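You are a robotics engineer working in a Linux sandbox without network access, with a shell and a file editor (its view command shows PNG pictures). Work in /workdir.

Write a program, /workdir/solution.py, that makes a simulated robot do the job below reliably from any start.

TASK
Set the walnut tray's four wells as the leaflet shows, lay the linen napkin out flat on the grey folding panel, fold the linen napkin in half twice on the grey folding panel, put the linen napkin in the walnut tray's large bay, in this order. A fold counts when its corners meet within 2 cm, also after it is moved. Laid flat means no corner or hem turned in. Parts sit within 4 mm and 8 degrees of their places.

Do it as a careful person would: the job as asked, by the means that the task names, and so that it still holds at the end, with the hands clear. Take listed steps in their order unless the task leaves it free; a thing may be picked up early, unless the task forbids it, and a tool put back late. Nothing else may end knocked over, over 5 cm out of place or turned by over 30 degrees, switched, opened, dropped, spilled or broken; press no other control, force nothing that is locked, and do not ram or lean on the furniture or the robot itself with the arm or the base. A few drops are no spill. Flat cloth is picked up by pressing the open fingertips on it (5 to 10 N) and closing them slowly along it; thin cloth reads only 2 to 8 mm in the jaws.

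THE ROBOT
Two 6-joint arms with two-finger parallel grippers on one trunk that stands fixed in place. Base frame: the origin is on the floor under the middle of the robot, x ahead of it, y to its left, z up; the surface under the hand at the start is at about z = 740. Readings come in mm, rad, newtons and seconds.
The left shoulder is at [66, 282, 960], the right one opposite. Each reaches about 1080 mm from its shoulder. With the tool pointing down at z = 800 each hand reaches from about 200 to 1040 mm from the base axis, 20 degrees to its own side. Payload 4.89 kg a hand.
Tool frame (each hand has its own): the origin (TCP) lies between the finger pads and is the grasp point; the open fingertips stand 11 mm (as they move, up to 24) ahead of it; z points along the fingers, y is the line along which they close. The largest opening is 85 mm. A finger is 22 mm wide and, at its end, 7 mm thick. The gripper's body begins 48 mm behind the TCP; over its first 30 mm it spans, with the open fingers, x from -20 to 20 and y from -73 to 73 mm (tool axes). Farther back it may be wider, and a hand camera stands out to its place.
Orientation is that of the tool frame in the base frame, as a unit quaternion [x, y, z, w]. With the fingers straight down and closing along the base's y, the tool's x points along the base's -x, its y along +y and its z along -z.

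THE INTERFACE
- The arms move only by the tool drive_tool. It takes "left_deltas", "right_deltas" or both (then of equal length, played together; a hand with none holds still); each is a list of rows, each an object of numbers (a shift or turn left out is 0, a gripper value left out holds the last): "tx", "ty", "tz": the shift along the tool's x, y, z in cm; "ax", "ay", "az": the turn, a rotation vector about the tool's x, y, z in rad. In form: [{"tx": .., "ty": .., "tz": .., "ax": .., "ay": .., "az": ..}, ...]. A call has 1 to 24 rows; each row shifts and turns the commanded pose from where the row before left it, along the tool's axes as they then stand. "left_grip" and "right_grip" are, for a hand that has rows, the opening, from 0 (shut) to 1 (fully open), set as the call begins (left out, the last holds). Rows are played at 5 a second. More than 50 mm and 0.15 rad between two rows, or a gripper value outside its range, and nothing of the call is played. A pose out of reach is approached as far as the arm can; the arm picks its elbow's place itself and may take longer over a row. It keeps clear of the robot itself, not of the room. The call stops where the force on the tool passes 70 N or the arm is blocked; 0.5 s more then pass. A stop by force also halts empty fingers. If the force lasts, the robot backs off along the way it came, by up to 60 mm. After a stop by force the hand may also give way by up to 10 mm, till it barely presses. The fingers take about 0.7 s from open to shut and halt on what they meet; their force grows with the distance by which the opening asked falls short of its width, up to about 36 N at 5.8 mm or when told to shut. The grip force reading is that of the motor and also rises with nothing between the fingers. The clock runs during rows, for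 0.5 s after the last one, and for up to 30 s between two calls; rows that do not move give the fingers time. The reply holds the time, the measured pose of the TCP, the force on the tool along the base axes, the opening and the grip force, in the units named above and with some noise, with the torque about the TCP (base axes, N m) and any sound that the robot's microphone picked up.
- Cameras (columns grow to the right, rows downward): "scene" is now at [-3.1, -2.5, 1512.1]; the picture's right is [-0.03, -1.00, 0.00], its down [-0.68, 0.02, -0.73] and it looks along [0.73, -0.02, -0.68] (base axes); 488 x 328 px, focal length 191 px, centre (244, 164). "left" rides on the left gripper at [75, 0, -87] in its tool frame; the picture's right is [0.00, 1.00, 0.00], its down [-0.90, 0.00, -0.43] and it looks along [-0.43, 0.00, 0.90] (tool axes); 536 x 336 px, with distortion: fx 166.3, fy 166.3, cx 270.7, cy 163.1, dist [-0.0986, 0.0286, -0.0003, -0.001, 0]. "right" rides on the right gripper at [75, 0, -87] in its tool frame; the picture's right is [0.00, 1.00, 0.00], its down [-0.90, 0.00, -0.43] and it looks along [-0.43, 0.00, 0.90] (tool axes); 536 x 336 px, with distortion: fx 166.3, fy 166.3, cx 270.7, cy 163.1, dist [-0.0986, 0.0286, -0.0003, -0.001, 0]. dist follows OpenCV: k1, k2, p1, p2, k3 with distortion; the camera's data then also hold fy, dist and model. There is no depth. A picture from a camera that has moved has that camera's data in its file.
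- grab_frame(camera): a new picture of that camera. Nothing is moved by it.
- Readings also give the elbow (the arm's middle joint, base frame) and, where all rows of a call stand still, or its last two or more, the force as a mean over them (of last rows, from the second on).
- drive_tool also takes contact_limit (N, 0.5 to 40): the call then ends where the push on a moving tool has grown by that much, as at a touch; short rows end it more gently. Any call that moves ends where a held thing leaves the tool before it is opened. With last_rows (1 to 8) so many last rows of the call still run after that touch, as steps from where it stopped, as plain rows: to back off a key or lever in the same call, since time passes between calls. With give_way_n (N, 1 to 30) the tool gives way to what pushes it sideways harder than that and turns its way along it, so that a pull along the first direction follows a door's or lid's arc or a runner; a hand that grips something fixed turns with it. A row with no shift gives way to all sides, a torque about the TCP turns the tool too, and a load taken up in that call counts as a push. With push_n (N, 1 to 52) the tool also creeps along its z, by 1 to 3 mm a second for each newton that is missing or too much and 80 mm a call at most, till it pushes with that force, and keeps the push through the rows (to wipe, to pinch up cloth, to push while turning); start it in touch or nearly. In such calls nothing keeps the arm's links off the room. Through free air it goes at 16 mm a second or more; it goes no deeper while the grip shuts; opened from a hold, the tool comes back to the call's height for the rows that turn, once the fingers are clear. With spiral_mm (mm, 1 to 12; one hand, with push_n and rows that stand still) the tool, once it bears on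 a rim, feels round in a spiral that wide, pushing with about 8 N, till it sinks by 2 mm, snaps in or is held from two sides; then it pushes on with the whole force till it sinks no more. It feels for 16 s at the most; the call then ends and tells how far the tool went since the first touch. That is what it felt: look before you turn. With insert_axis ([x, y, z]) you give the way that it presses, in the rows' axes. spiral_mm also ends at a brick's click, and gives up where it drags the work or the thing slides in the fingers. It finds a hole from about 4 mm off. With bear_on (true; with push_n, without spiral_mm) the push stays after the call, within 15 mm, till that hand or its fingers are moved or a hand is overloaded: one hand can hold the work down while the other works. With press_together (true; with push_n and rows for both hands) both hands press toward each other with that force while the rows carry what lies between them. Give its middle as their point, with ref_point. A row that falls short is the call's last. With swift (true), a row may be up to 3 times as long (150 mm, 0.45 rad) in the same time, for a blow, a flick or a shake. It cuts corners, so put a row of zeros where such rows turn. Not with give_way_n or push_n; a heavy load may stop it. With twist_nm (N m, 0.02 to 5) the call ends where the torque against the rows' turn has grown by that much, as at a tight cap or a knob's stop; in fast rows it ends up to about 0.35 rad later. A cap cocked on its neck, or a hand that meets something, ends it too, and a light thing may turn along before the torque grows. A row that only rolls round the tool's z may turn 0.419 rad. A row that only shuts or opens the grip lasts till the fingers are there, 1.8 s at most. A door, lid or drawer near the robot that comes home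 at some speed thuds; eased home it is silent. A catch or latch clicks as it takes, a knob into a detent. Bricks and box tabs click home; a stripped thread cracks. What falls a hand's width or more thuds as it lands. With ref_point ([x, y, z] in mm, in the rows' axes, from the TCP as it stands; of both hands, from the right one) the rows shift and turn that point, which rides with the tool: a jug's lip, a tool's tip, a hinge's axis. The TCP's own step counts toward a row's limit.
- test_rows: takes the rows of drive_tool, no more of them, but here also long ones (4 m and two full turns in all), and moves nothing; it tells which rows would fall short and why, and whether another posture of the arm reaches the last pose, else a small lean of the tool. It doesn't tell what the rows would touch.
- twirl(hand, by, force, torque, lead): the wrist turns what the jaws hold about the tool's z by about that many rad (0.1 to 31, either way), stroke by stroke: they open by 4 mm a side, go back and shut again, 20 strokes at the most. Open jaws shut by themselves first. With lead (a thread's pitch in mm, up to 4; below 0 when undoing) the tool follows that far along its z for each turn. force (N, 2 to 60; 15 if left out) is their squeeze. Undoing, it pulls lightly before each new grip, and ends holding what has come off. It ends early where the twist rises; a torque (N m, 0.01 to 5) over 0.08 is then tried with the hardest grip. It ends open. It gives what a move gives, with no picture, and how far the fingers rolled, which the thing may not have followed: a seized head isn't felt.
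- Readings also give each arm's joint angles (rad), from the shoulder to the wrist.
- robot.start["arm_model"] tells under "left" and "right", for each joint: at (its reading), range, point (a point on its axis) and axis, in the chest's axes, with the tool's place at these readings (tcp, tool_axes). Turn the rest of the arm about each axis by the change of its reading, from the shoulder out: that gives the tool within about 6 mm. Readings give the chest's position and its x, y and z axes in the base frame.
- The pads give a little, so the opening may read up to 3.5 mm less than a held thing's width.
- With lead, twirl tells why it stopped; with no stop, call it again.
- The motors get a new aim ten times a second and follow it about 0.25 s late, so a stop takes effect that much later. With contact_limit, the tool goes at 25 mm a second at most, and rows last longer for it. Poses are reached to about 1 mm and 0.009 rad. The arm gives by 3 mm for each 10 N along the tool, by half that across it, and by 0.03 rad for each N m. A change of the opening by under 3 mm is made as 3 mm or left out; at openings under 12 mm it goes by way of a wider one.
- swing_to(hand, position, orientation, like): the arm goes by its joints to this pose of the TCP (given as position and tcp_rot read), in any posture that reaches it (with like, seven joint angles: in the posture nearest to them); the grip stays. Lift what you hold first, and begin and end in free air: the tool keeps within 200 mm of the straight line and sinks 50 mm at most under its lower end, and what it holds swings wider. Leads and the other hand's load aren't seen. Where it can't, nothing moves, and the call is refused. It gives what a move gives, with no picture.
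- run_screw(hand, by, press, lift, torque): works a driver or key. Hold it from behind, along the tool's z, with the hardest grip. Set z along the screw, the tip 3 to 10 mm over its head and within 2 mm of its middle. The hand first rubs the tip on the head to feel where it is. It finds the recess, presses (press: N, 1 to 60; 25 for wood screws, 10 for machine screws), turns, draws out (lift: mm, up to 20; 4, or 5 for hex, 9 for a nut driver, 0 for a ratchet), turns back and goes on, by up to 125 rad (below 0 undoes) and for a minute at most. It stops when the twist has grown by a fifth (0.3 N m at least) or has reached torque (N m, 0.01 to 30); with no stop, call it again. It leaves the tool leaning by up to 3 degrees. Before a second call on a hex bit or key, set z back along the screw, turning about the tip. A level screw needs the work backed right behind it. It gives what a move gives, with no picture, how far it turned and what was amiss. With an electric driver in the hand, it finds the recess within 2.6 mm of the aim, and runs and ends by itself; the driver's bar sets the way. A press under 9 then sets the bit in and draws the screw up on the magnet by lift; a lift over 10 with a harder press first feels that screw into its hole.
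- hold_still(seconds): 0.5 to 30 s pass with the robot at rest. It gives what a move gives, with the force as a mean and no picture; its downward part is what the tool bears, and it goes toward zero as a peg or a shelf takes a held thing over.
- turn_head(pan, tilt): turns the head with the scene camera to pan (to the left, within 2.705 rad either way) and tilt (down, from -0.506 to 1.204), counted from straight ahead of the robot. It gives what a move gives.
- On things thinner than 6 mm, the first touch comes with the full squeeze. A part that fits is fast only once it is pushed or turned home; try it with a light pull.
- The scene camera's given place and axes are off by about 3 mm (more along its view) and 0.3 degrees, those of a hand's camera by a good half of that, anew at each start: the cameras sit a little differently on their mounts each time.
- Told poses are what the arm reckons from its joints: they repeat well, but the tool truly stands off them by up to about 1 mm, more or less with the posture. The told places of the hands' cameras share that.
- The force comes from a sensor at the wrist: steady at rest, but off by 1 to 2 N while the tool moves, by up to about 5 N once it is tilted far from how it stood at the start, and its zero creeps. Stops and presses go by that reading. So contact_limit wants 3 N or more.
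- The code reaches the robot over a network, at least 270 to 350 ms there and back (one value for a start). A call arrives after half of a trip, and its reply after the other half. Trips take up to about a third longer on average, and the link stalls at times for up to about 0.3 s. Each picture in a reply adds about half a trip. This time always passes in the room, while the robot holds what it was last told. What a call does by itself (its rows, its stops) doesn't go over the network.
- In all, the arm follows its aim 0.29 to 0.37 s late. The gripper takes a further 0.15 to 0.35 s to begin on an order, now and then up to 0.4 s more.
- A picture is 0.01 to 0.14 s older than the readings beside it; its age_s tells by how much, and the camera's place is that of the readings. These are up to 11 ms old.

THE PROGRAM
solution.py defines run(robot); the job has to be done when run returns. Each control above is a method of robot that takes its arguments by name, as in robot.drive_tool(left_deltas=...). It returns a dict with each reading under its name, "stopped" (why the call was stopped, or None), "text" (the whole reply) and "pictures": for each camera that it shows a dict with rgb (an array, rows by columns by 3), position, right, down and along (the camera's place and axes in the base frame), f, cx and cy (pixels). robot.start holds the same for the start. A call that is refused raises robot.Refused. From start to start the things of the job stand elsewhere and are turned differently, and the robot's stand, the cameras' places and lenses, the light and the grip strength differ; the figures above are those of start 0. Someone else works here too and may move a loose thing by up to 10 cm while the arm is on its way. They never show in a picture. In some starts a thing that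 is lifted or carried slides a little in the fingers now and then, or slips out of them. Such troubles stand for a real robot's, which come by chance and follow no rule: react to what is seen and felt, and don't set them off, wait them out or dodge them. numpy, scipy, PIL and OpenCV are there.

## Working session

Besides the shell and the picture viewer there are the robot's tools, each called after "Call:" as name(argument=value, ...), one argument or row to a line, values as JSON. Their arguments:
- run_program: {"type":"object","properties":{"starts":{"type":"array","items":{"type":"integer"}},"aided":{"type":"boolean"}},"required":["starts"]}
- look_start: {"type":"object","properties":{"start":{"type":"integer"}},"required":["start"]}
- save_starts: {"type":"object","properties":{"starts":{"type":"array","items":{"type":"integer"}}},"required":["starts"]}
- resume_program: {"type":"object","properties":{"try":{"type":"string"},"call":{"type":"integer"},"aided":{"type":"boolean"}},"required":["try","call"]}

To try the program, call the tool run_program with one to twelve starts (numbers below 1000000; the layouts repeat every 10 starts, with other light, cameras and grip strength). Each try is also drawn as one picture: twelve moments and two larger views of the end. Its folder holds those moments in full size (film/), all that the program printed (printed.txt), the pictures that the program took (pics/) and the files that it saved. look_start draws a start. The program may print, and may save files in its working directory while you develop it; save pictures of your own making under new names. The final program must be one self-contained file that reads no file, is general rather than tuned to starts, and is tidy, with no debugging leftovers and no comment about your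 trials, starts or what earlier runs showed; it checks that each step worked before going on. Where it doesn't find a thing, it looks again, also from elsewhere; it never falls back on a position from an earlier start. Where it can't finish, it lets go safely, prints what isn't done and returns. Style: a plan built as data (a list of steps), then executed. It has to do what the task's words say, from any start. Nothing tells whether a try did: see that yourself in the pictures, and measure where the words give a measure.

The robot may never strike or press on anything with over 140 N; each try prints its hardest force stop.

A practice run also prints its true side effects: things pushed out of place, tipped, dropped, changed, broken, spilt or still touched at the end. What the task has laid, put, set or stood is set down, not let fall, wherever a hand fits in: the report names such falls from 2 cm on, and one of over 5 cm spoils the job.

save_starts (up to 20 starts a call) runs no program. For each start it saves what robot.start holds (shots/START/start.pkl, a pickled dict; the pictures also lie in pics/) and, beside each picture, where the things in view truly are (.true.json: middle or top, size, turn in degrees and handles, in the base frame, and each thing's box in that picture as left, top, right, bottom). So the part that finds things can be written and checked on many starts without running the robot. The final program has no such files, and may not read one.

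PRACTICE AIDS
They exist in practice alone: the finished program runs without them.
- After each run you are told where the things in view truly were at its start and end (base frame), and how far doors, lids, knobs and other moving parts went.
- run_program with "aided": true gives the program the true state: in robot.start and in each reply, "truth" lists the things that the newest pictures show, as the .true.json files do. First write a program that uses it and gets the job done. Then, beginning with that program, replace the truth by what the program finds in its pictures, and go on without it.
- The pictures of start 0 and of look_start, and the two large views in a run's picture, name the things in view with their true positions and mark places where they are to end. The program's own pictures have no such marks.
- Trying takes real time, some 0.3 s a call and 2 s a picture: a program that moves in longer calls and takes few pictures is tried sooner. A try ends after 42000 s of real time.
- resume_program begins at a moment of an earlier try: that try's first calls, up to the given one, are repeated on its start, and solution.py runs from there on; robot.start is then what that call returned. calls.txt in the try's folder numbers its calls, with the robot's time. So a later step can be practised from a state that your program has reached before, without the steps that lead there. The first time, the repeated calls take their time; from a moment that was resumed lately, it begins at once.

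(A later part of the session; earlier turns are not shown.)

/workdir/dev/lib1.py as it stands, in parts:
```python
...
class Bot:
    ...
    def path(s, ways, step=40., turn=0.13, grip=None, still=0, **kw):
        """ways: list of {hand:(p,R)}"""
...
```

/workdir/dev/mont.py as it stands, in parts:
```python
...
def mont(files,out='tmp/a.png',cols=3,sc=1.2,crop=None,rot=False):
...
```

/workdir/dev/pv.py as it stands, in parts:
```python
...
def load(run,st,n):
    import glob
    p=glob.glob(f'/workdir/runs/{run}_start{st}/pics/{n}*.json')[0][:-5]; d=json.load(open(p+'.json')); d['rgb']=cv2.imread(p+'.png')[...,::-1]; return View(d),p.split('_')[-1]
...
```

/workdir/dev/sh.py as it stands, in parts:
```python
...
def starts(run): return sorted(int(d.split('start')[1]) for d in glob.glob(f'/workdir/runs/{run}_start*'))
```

```bash
cd /workdir && sed -n 325,481p src/c_serve.py
```

```text
        too_far[cell] = not reaches(hand, carrying(places[cell], heights[cell], yaws[cell[0]]))
    lifts = np.maximum(heights - max(SLATE + 16.0, passing_height(dessert, obstacles, goal, yaw)), 0.0)
    costs = 2.0 * lifts + ndimage.gaussian_filter1d(lifts, 1.5, axis=1) + 1000.0 * too_far
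    way = range(count), cheapest_lanes(costs)
    heights = np.maximum(heights[way], free_heights(table, dessert, places[way]))
    ramps = ndimage.maximum_filter1d(heights, 3) - 15.0 * abs(np.subtract.outer(range(count), range(count)))
    return list(map(carrying, places[way], ramps.max(axis=1), yaws))


def carry(table, held, goal, yaw):
    """Carry a dessert to goal, turning it to yaw. None if it is lost on the way."""
    rig, hand = table.rig, held.hand
    stop = rig.move(hand, *low_route(table, held, goal, yaw), step=32.0, holds=lambda: rig.grips(hand))
    table.places[held.dessert] = rig.pose(hand).at[:2]
    return None if stop else held._replace(yaw=yaw)


def let_go(table, hand, dessert):
    rig = table.rig
    rig.stay([hand], 2, grip=dessert.width + 12.0)
    rig.move(hand, at_height(rig.pose(hand), max(rig.pose(hand).at[2], 848.0)), step=25.0)


def set_down(table, held, xy, foot):
    """Lower a dessert till it stands and let go. Gives by how much it came to rest too high."""
    rig, hand = table.rig, held.hand
    pose = Pose(point(xy, foot + held.height), tool_axes(held.yaw, held.lean))
    deepest = -6.0 if rig.squeeze(hand) > 10.0 else 0.3
    for height, step in ((12.0, 15.0), (7.0, 3.0), (deepest, 1.2)):
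        if rig.move(hand, raised(pose, height), step=step, contact_limit=3.5, holds=lambda: rig.grips(hand)):
            break
    too_high = rig.pose(hand).at[2] - pose.at[2]
    table.places[held.dessert] = np.array(xy)
    let_go(table, hand, held.dessert)
    return too_high


def free_spot(table, hand, dessert):
    """A clear place on the panel that both hands reach."""
    spots = [np.array([x, table.panel[1][1] - inset]) for x in (740.0, 680.0, 780.0) for inset in range(80, 300, 40)]
    obstacles = table.obstacles(beside=dessert)

    def worth(xy):
        room = np.min(np.linalg.norm(obstacles[:, :2] - xy, axis=1) - obstacles[:, 2], initial=90.0)
        return min(room, np.max(abs(table.tray.local(xy)) - Tray.HALF)) - 0.05 * abs(xy[1] + 50.0)
    return max((xy for xy in spots if can_hold(hand, hold_pose(dessert, xy, TABLE, 0.0, 0.0))), key=worth)


def to_panel(table, held):
    """Stand a held dessert upright on the panel."""
    xy = free_spot(table, held.hand, held.dessert)
    table.make_way(held.hand, xy)
    fits = [yaw for yaw in (held.yaw, 0.0) if can_hold(held.hand, hold_pose(held.dessert, xy, TABLE, yaw, held.lean))]
    carried = carry(table, held, xy, fits[0] if fits else 0.0)
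    if carried:
        set_down(table, carried, xy, TABLE)
    else:
        let_go(table, held.hand, held.dessert)


def to_well(table, held, well, foot, yaw):
    """Set a held dessert into a well. Gives by how much it came to rest too high, or None if it did not get there."""
    xy, side = table.tray.place(Tray.WELLS[well]), across(toward(table.tray.turn))
    ways_in = [way for way in (xy + 70.0 * side, xy - 70.0 * side)
               if can_hold(RIGHT, hold_pose(held.dessert, way, foot, yaw, held.lean))]
    way_in = min(ways_in, key=lambda way: gap(way, table.places[held.dessert]), default=xy)
    carried = carry(table, held, way_in, yaw)
    if carried and not table.tray.shows_in(table.rig.view(RIGHT)):
        to_panel(table, carried)
        table.seek_tray()
        table.look_at_wells()
        return None
    carried = carried and carry(table, carried, xy, yaw)
    if not carried:
        let_go(table, RIGHT, held.dessert)
        return None
    return set_down(table, carried, xy, foot)


def look_into_well(table, dessert, well, foot):
    """How far the dessert is seen to stand off the middle of its well and, for the cake, how it leans."""
    yaw, _ = well_approach(table.tray, dessert, well)
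    view = table.rig.look_down(RIGHT, table.tray.place(Tray.WELLS[well]), 935.0, yaw)
    if not table.tray.shows_in(view):
        table.seek_tray()
        view = table.rig.look_down(RIGHT, table.tray.place(Tray.WELLS[well]), 935.0, yaw)
    xy = spot(view, dessert, foot, near=table.places[dessert])
    if xy is None:
        return Seat(math.inf, np.zeros(2))
    table.set_tray(table.tray.fitted(view, table.free_wells(xy)))
    top = table.places[dessert] = middle(view, dessert, xy, foot)
    slant = cake_slant(view, top, foot) if dessert is CAKE else np.zeros(2)
    return Seat(gap(top, table.tray.place(Tray.WELLS[well])), slant)


def settle(table, dessert, well, foot):
    """How far a dessert ends off its well's middle. If its foot has caught on the edge, it is led the way it leans."""
    seat = look_into_well(table, dessert, well, foot)
    for allowed in (0.95, 1.15):
        if seat.offset > 6.0 or np.linalg.norm(seat.slant) < allowed:
            break
        caught = Sighting(table.tray.place(Tray.WELLS[well]), foot + 2.0, True)
        if pick_up(table, RIGHT, dessert, caught, *well_approach(table.tray, dessert, well), seen_twice=True):
            table.rig.move(RIGHT, shifted(table.rig.pose(RIGHT), 3.5 * unit(seat.slant)), step=1.0)
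            let_go(table, RIGHT, dessert)
        seat = look_into_well(table, dessert, well, foot)
    return seat.offset if np.linalg.norm(seat.slant) < 1.5 else math.inf


def footing(on):
    return Tray.FLOOR + (on.height if on else 0.0)


def serve(table, dessert, well, on=None):
    """Set a dessert into a well, or on the dessert in it. Where it cannot go straight, it goes by way of the panel."""
    doubts, seen = 0, None
    for _ in range(14):
        if dessert not in table.places:
            table.seek(dessert)
        yaw, lean = well_approach(table.tray, dessert, well)
        xy = table.places[dessert]
        direct = can_hold(RIGHT, hold_pose(dessert, xy + 25.0 * unit(xy - SHOULDER[RIGHT][:2]), TABLE, 0.0, 0.0))
        hand = RIGHT if direct or xy[1] < -150.0 else LEFT
        liked = yaw if hand == RIGHT else 0.0
        before, seen = seen, sight(table, hand, dessert, liked)
        if seen is None:
            continue
        straight = hand == RIGHT and not seen.askew
        for grip_lean in ([lean] if straight else []) + [0.0, 8.0, 16.0, 24.0]:
            grip_yaw = roomiest_yaw(table, hand, dessert, seen.xy, grip_lean, liked)
            if grip_yaw is not None:
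                break
        else:
            raise Trouble(f"the {dessert.name} is out of reach")
        held = pick_up(table, hand, dessert, seen, grip_yaw, grip_lean, before and gap(before.xy, seen.xy) < 4.0)
        if held and not (straight and grip_lean == lean):
            to_panel(table, held)
            if seen.foot > Tray.FLOOR:
                table.look_at_wells()
        elif held:
            too_high = to_well(table, held, well, footing(on), yaw)
            offset = math.inf if too_high is None else settle(table, dessert, well, footing(on))
            if offset < max(dessert.play, 2.8):
                doubts += 1
                if too_high < 2.5 and offset < dessert.play or doubts > 2:
                    table.served.append(dessert)
                    return
    raise Trouble(f"the {dessert.name} does not sit in its place")


def look_over_wells(table, setting):
    """See that the uppermost dessert of each well still sits in its place, and set it anew if not."""
    table.rig.rest(LEFT)
    for dessert, well, on in {place[1]: place for place in setting}.values():
        if all(look_into_well(table, dessert, well, footing(on)).offset > 4.0 for _ in range(2)):
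            table.served.remove(dessert)
            serve(table, dessert, well, on)
```

```bash
cd /workdir && cat > dev/t89.py <<'E'
import sys,glob,os,numpy as np,cv2
sys.path.insert(0,'dev'); from mont import mont
d,n=sys.argv[1],int(sys.argv[2]); ims=[]
for p in sorted(glob.glob(f'runs/{d}/pics/*.png')):
    if 'scene' in p or os.path.basename(p).startswith('000'): continue
    im=np.ascontiguousarray(cv2.imread(p)[20:300,120:420]); cv2.putText(im,os.path.basename(p)[:-4],(4,20),0,.7,(0,255,0),2); ims.append(im)
mont(ims[:n],cols=8,sc=.62)
E
python3 dev/t89.py 069_start817 56 && cp tmp/a.png tmp/s817.png; python3 dev/t89.py 069_start815 40 && cp tmp/a.png tmp/s815.png; grep -n "TRAY_MAY_SHIFT" src/*.py | head -2; grep -nE "open\(|truth|pickle|imwrite|\.save|import " solution.py; grep -n "print(" solution.py
```

```text
src/c_serve.py:123:TRAY_MAY_SHIFT = 42.0
src/c_serve.py:179:        if np.linalg.norm(table.tray_slid_by) < TRAY_MAY_SHIFT:
5:import contextlib
6:import itertools
7:import math
8:from collections import namedtuple
10:import cv2
11:import numpy as np
12:from scipy import ndimage, optimize
13:from scipy.spatial.transform import Rotation
1664:            print(f"Stopped: {trouble}. Not done:", "; ".join(step[0] for step in PLAN[number:]))
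1668:                print(f"The hands may not be clear: {further}")
1671:    print("All steps are done.")
```

View /workdir/tmp/s817.png

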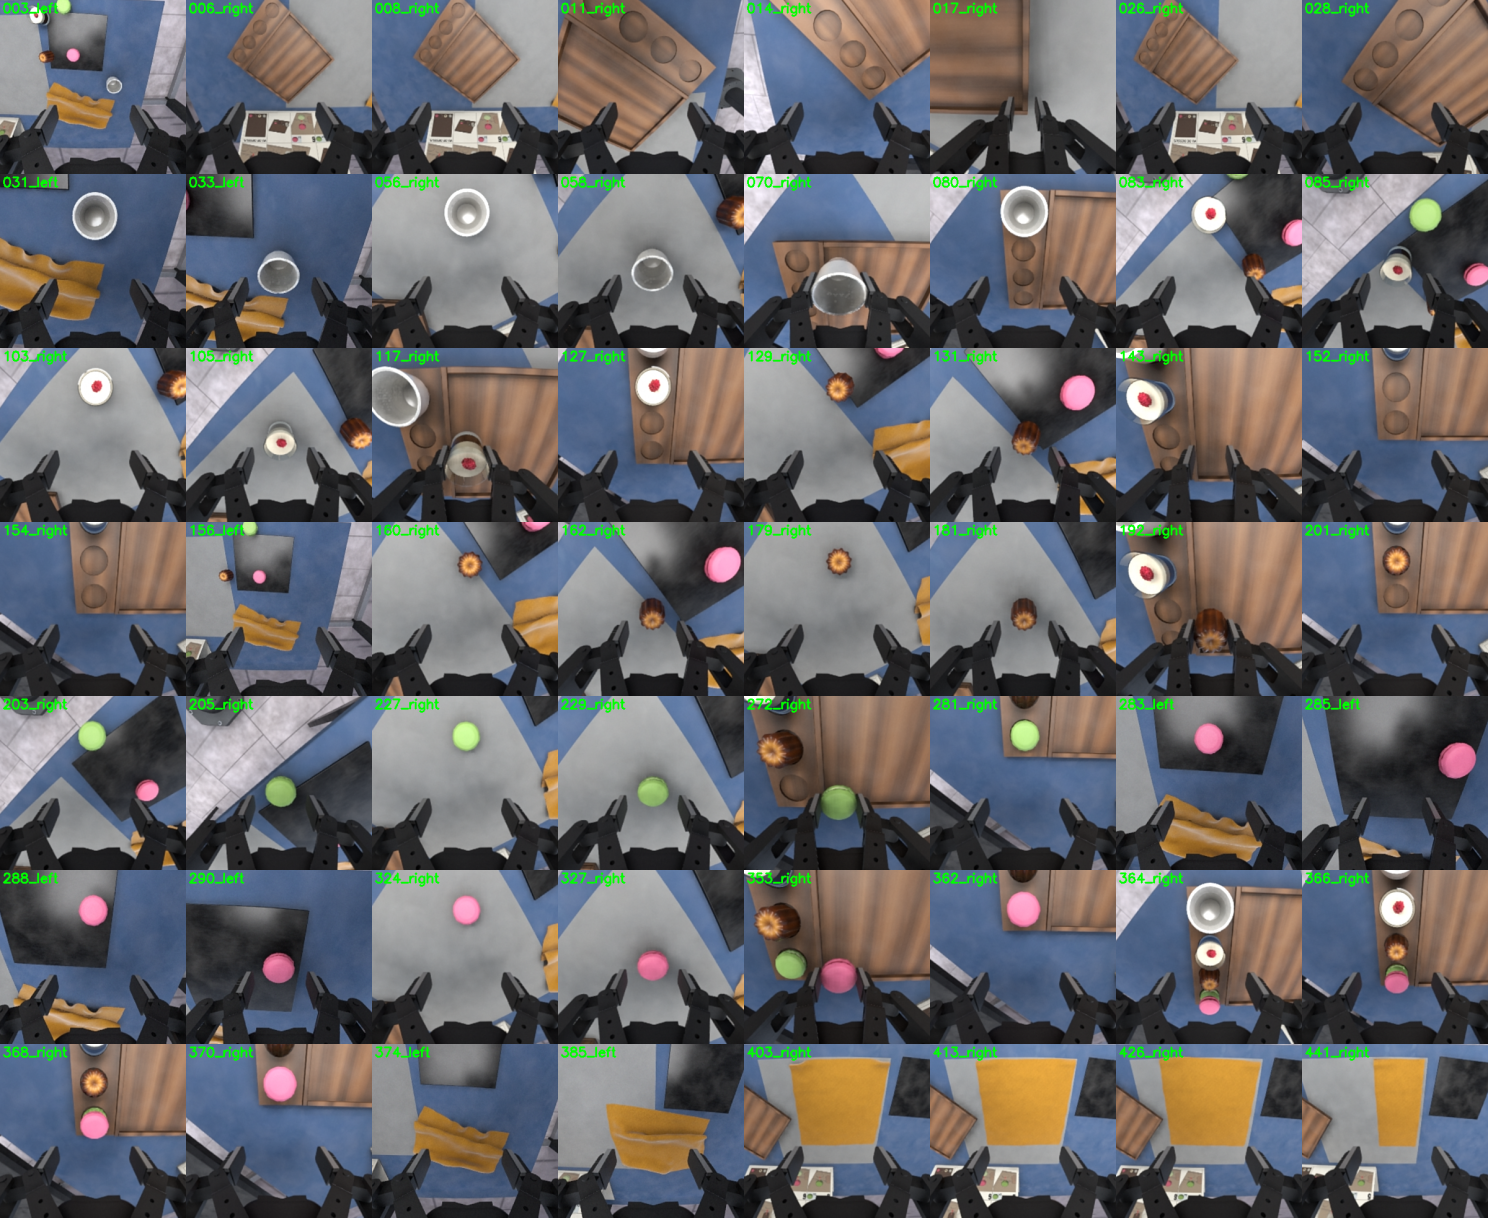

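View /workdir/tmp/s815.png

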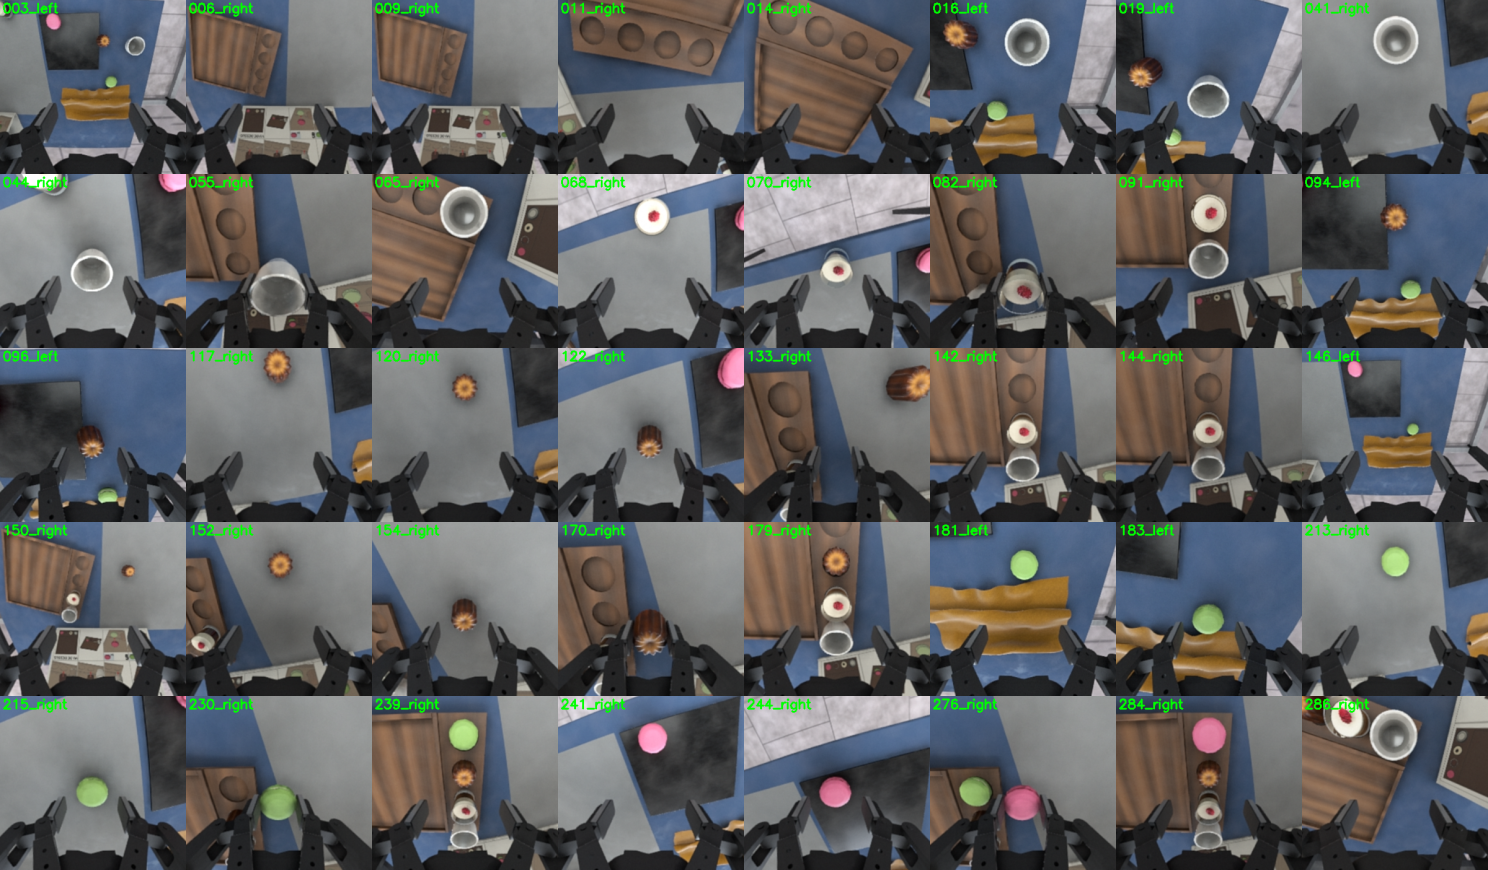

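```bash
cd /workdir && grep -n "def grips" -B22 -A10 src/a_core.py; cat > dev/t90.py <<'E'
import sys,glob,os,json,numpy as np,cv2
sys.path.insert(0,'dev'); from mont import mont; from sh import starts
ims=[]
for st in starts('069'):
    row=[]
    for j in sorted(glob.glob(f'runs/069_start{st}/pics/*_right.json')):
        c=json.load(open(j))
        if c['position'][2]<905 or False:
            im=np.ascontiguousarray(cv2.imread(j[:-5]+'.png')[110:290,190:350]); cv2.putText(im,f'{st}/'+os.path.basename(j)[:3],(2,18),0,.7,(0,255,0),2); row.append(im)
    high=[os.path.basename(j)[:3] for j in sorted(glob.glob(f'runs/069_start{st}/pics/*_left.json')) if json.load(open(j))['position'][2]>1050]
    print(st,len(row),'high left looks',high)
    ims+=(row+[np.zeros((180,160,3),np.uint8)]*14)[:14]
mont(ims,cols=14,sc=.65)
E
python3 dev/t90.py
```

```text
170-        self.readings = robot.start
171-        self.mount_error = {hand: np.zeros(3) for hand in HANDS}
172-
173-    def pose(self, hand):
174-        return Pose(np.array(self.readings[hand + "_position"], float),
175-                    Rotation.from_quat(self.readings[hand + "_tcp_rot"]).as_matrix())
176-
177-    def poses(self, hands):
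178-        return {hand: self.pose(hand) for hand in hands}
179-
180-    def opening(self, hand):
181-        return self.readings[hand + "_opening"]
182-
183-    def squeeze(self, hand):
184-        return self.readings[hand + "_gripper_force"]
185-
186-    def squeezes(self, hand, count):
187-        """Fresh readings of the grip force. A light one flutters, so that a single reading tells little."""
188-        for _ in range(count):
189-            self.stay([hand], 1)
190-            yield self.squeeze(hand)
191-
192:    def grips(self, hand):
193-        return any(force > LIGHTEST_HOLD for force in self.squeezes(hand, 4))
194-
195-    def force(self, hand):
196-        return np.array(self.readings[hand + "_contact_force"], float)
197-
198-    def _play(self, rows, grip, how):
199-        """Play rows for one or both hands; gives the reason for a stop, or None."""
200-        count = len(next(iter(rows.values())))
201-        for first in range(0, count, 24):
202-            call = {hand + "_deltas": rows[hand][first:first + 24] for hand in rows}
807 10 high left looks ['000', '003']
808 9 high left looks ['000', '003']
809 10 high left looks ['000', '003']
810 7 high left looks ['000', '003']
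811 8 high left looks ['000', '003']
812 11 high left looks ['000', '003']
813 8 high left looks ['000', '004']
814 9 high left looks ['000', '003']
815 9 high left looks ['000', '003', '146']
816 8 high left looks ['000', '003']
817 13 high left looks ['000', '003', '156']
818 9 high left looks ['000', '003']
```

View /workdir/tmp/a.png

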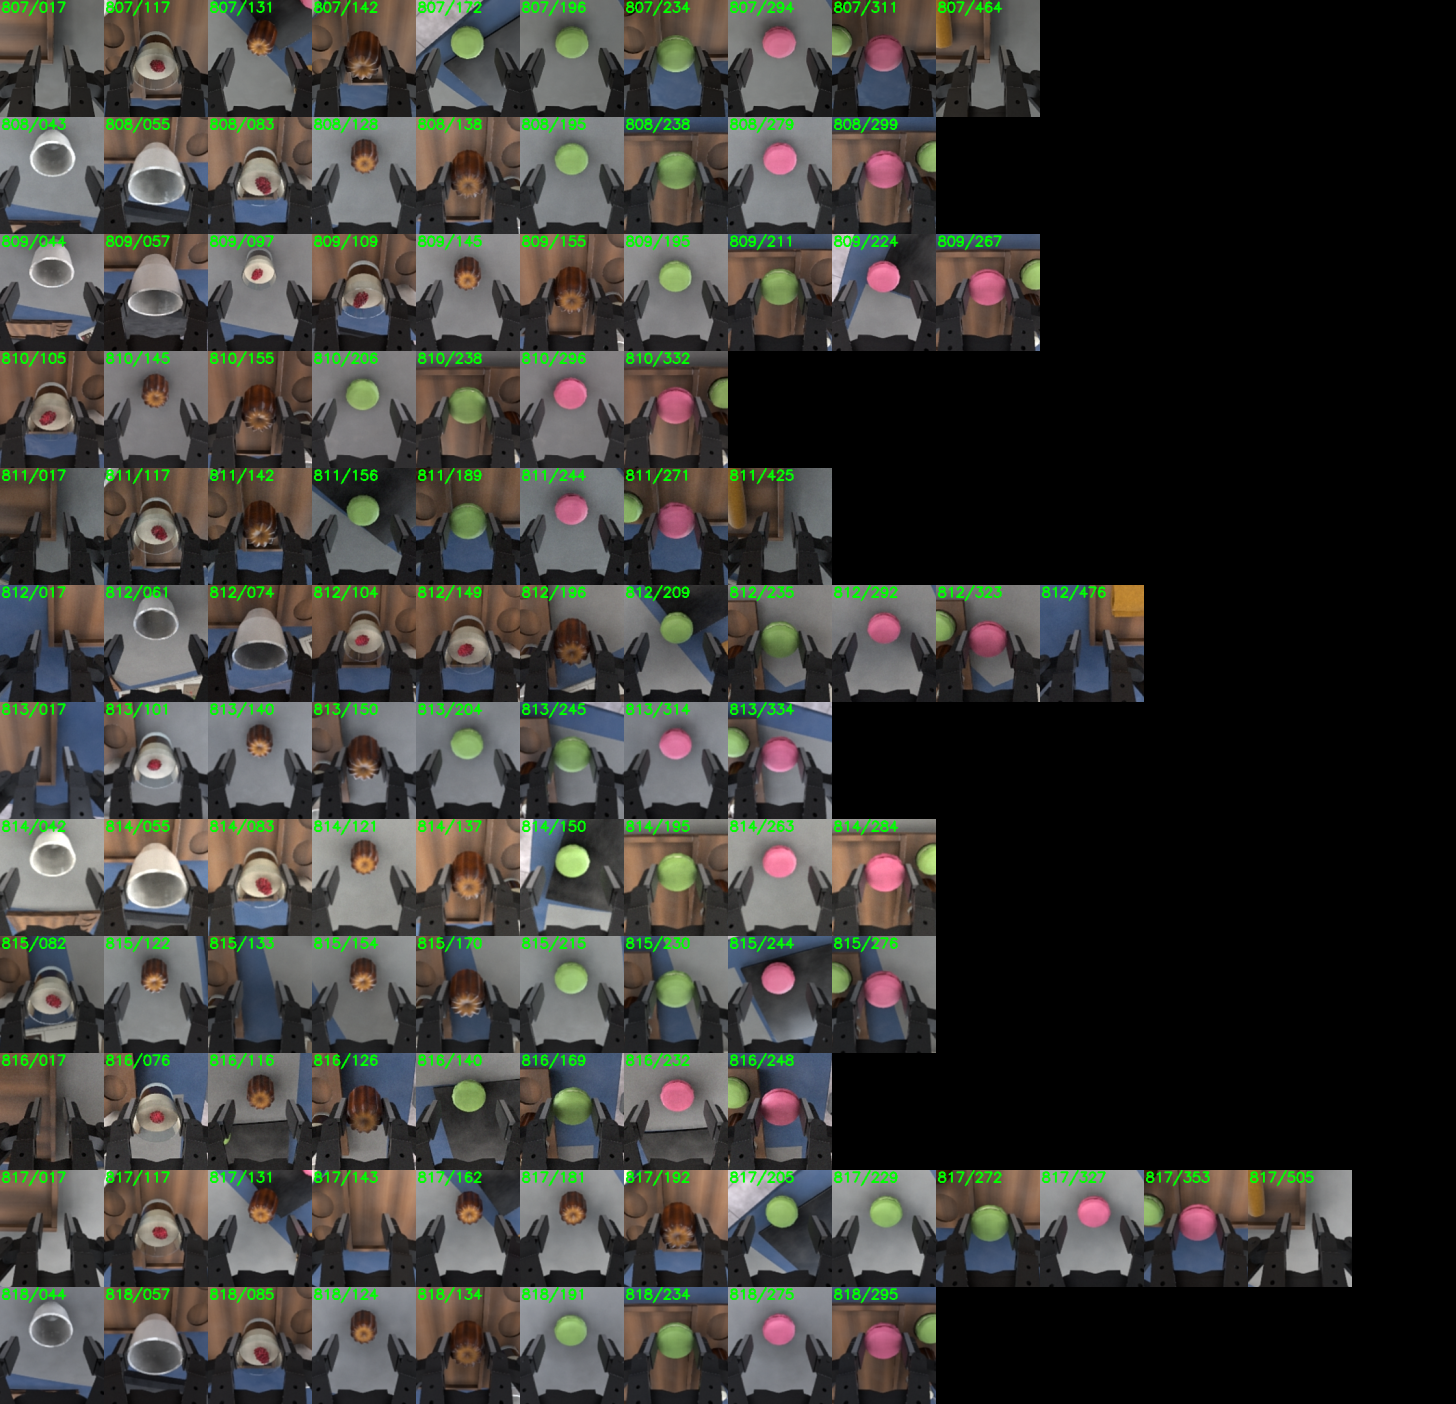

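```bash
cd /workdir && python3 dev/t89.py 069_start812 32 && cmp solution.py runs/069_start818/solution.py && echo "solution.py is the tested file"
```

```text
solution.py is the tested file
```

View /workdir/tmp/a.png

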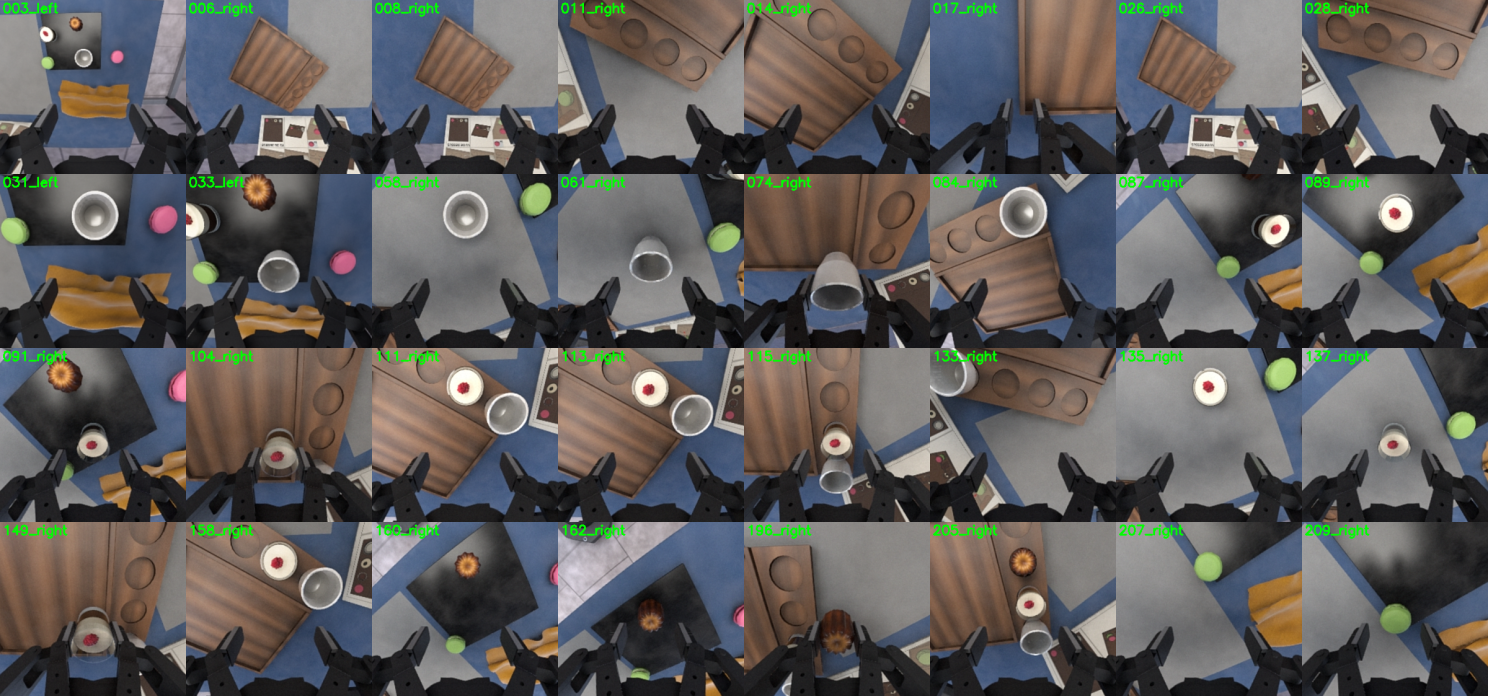

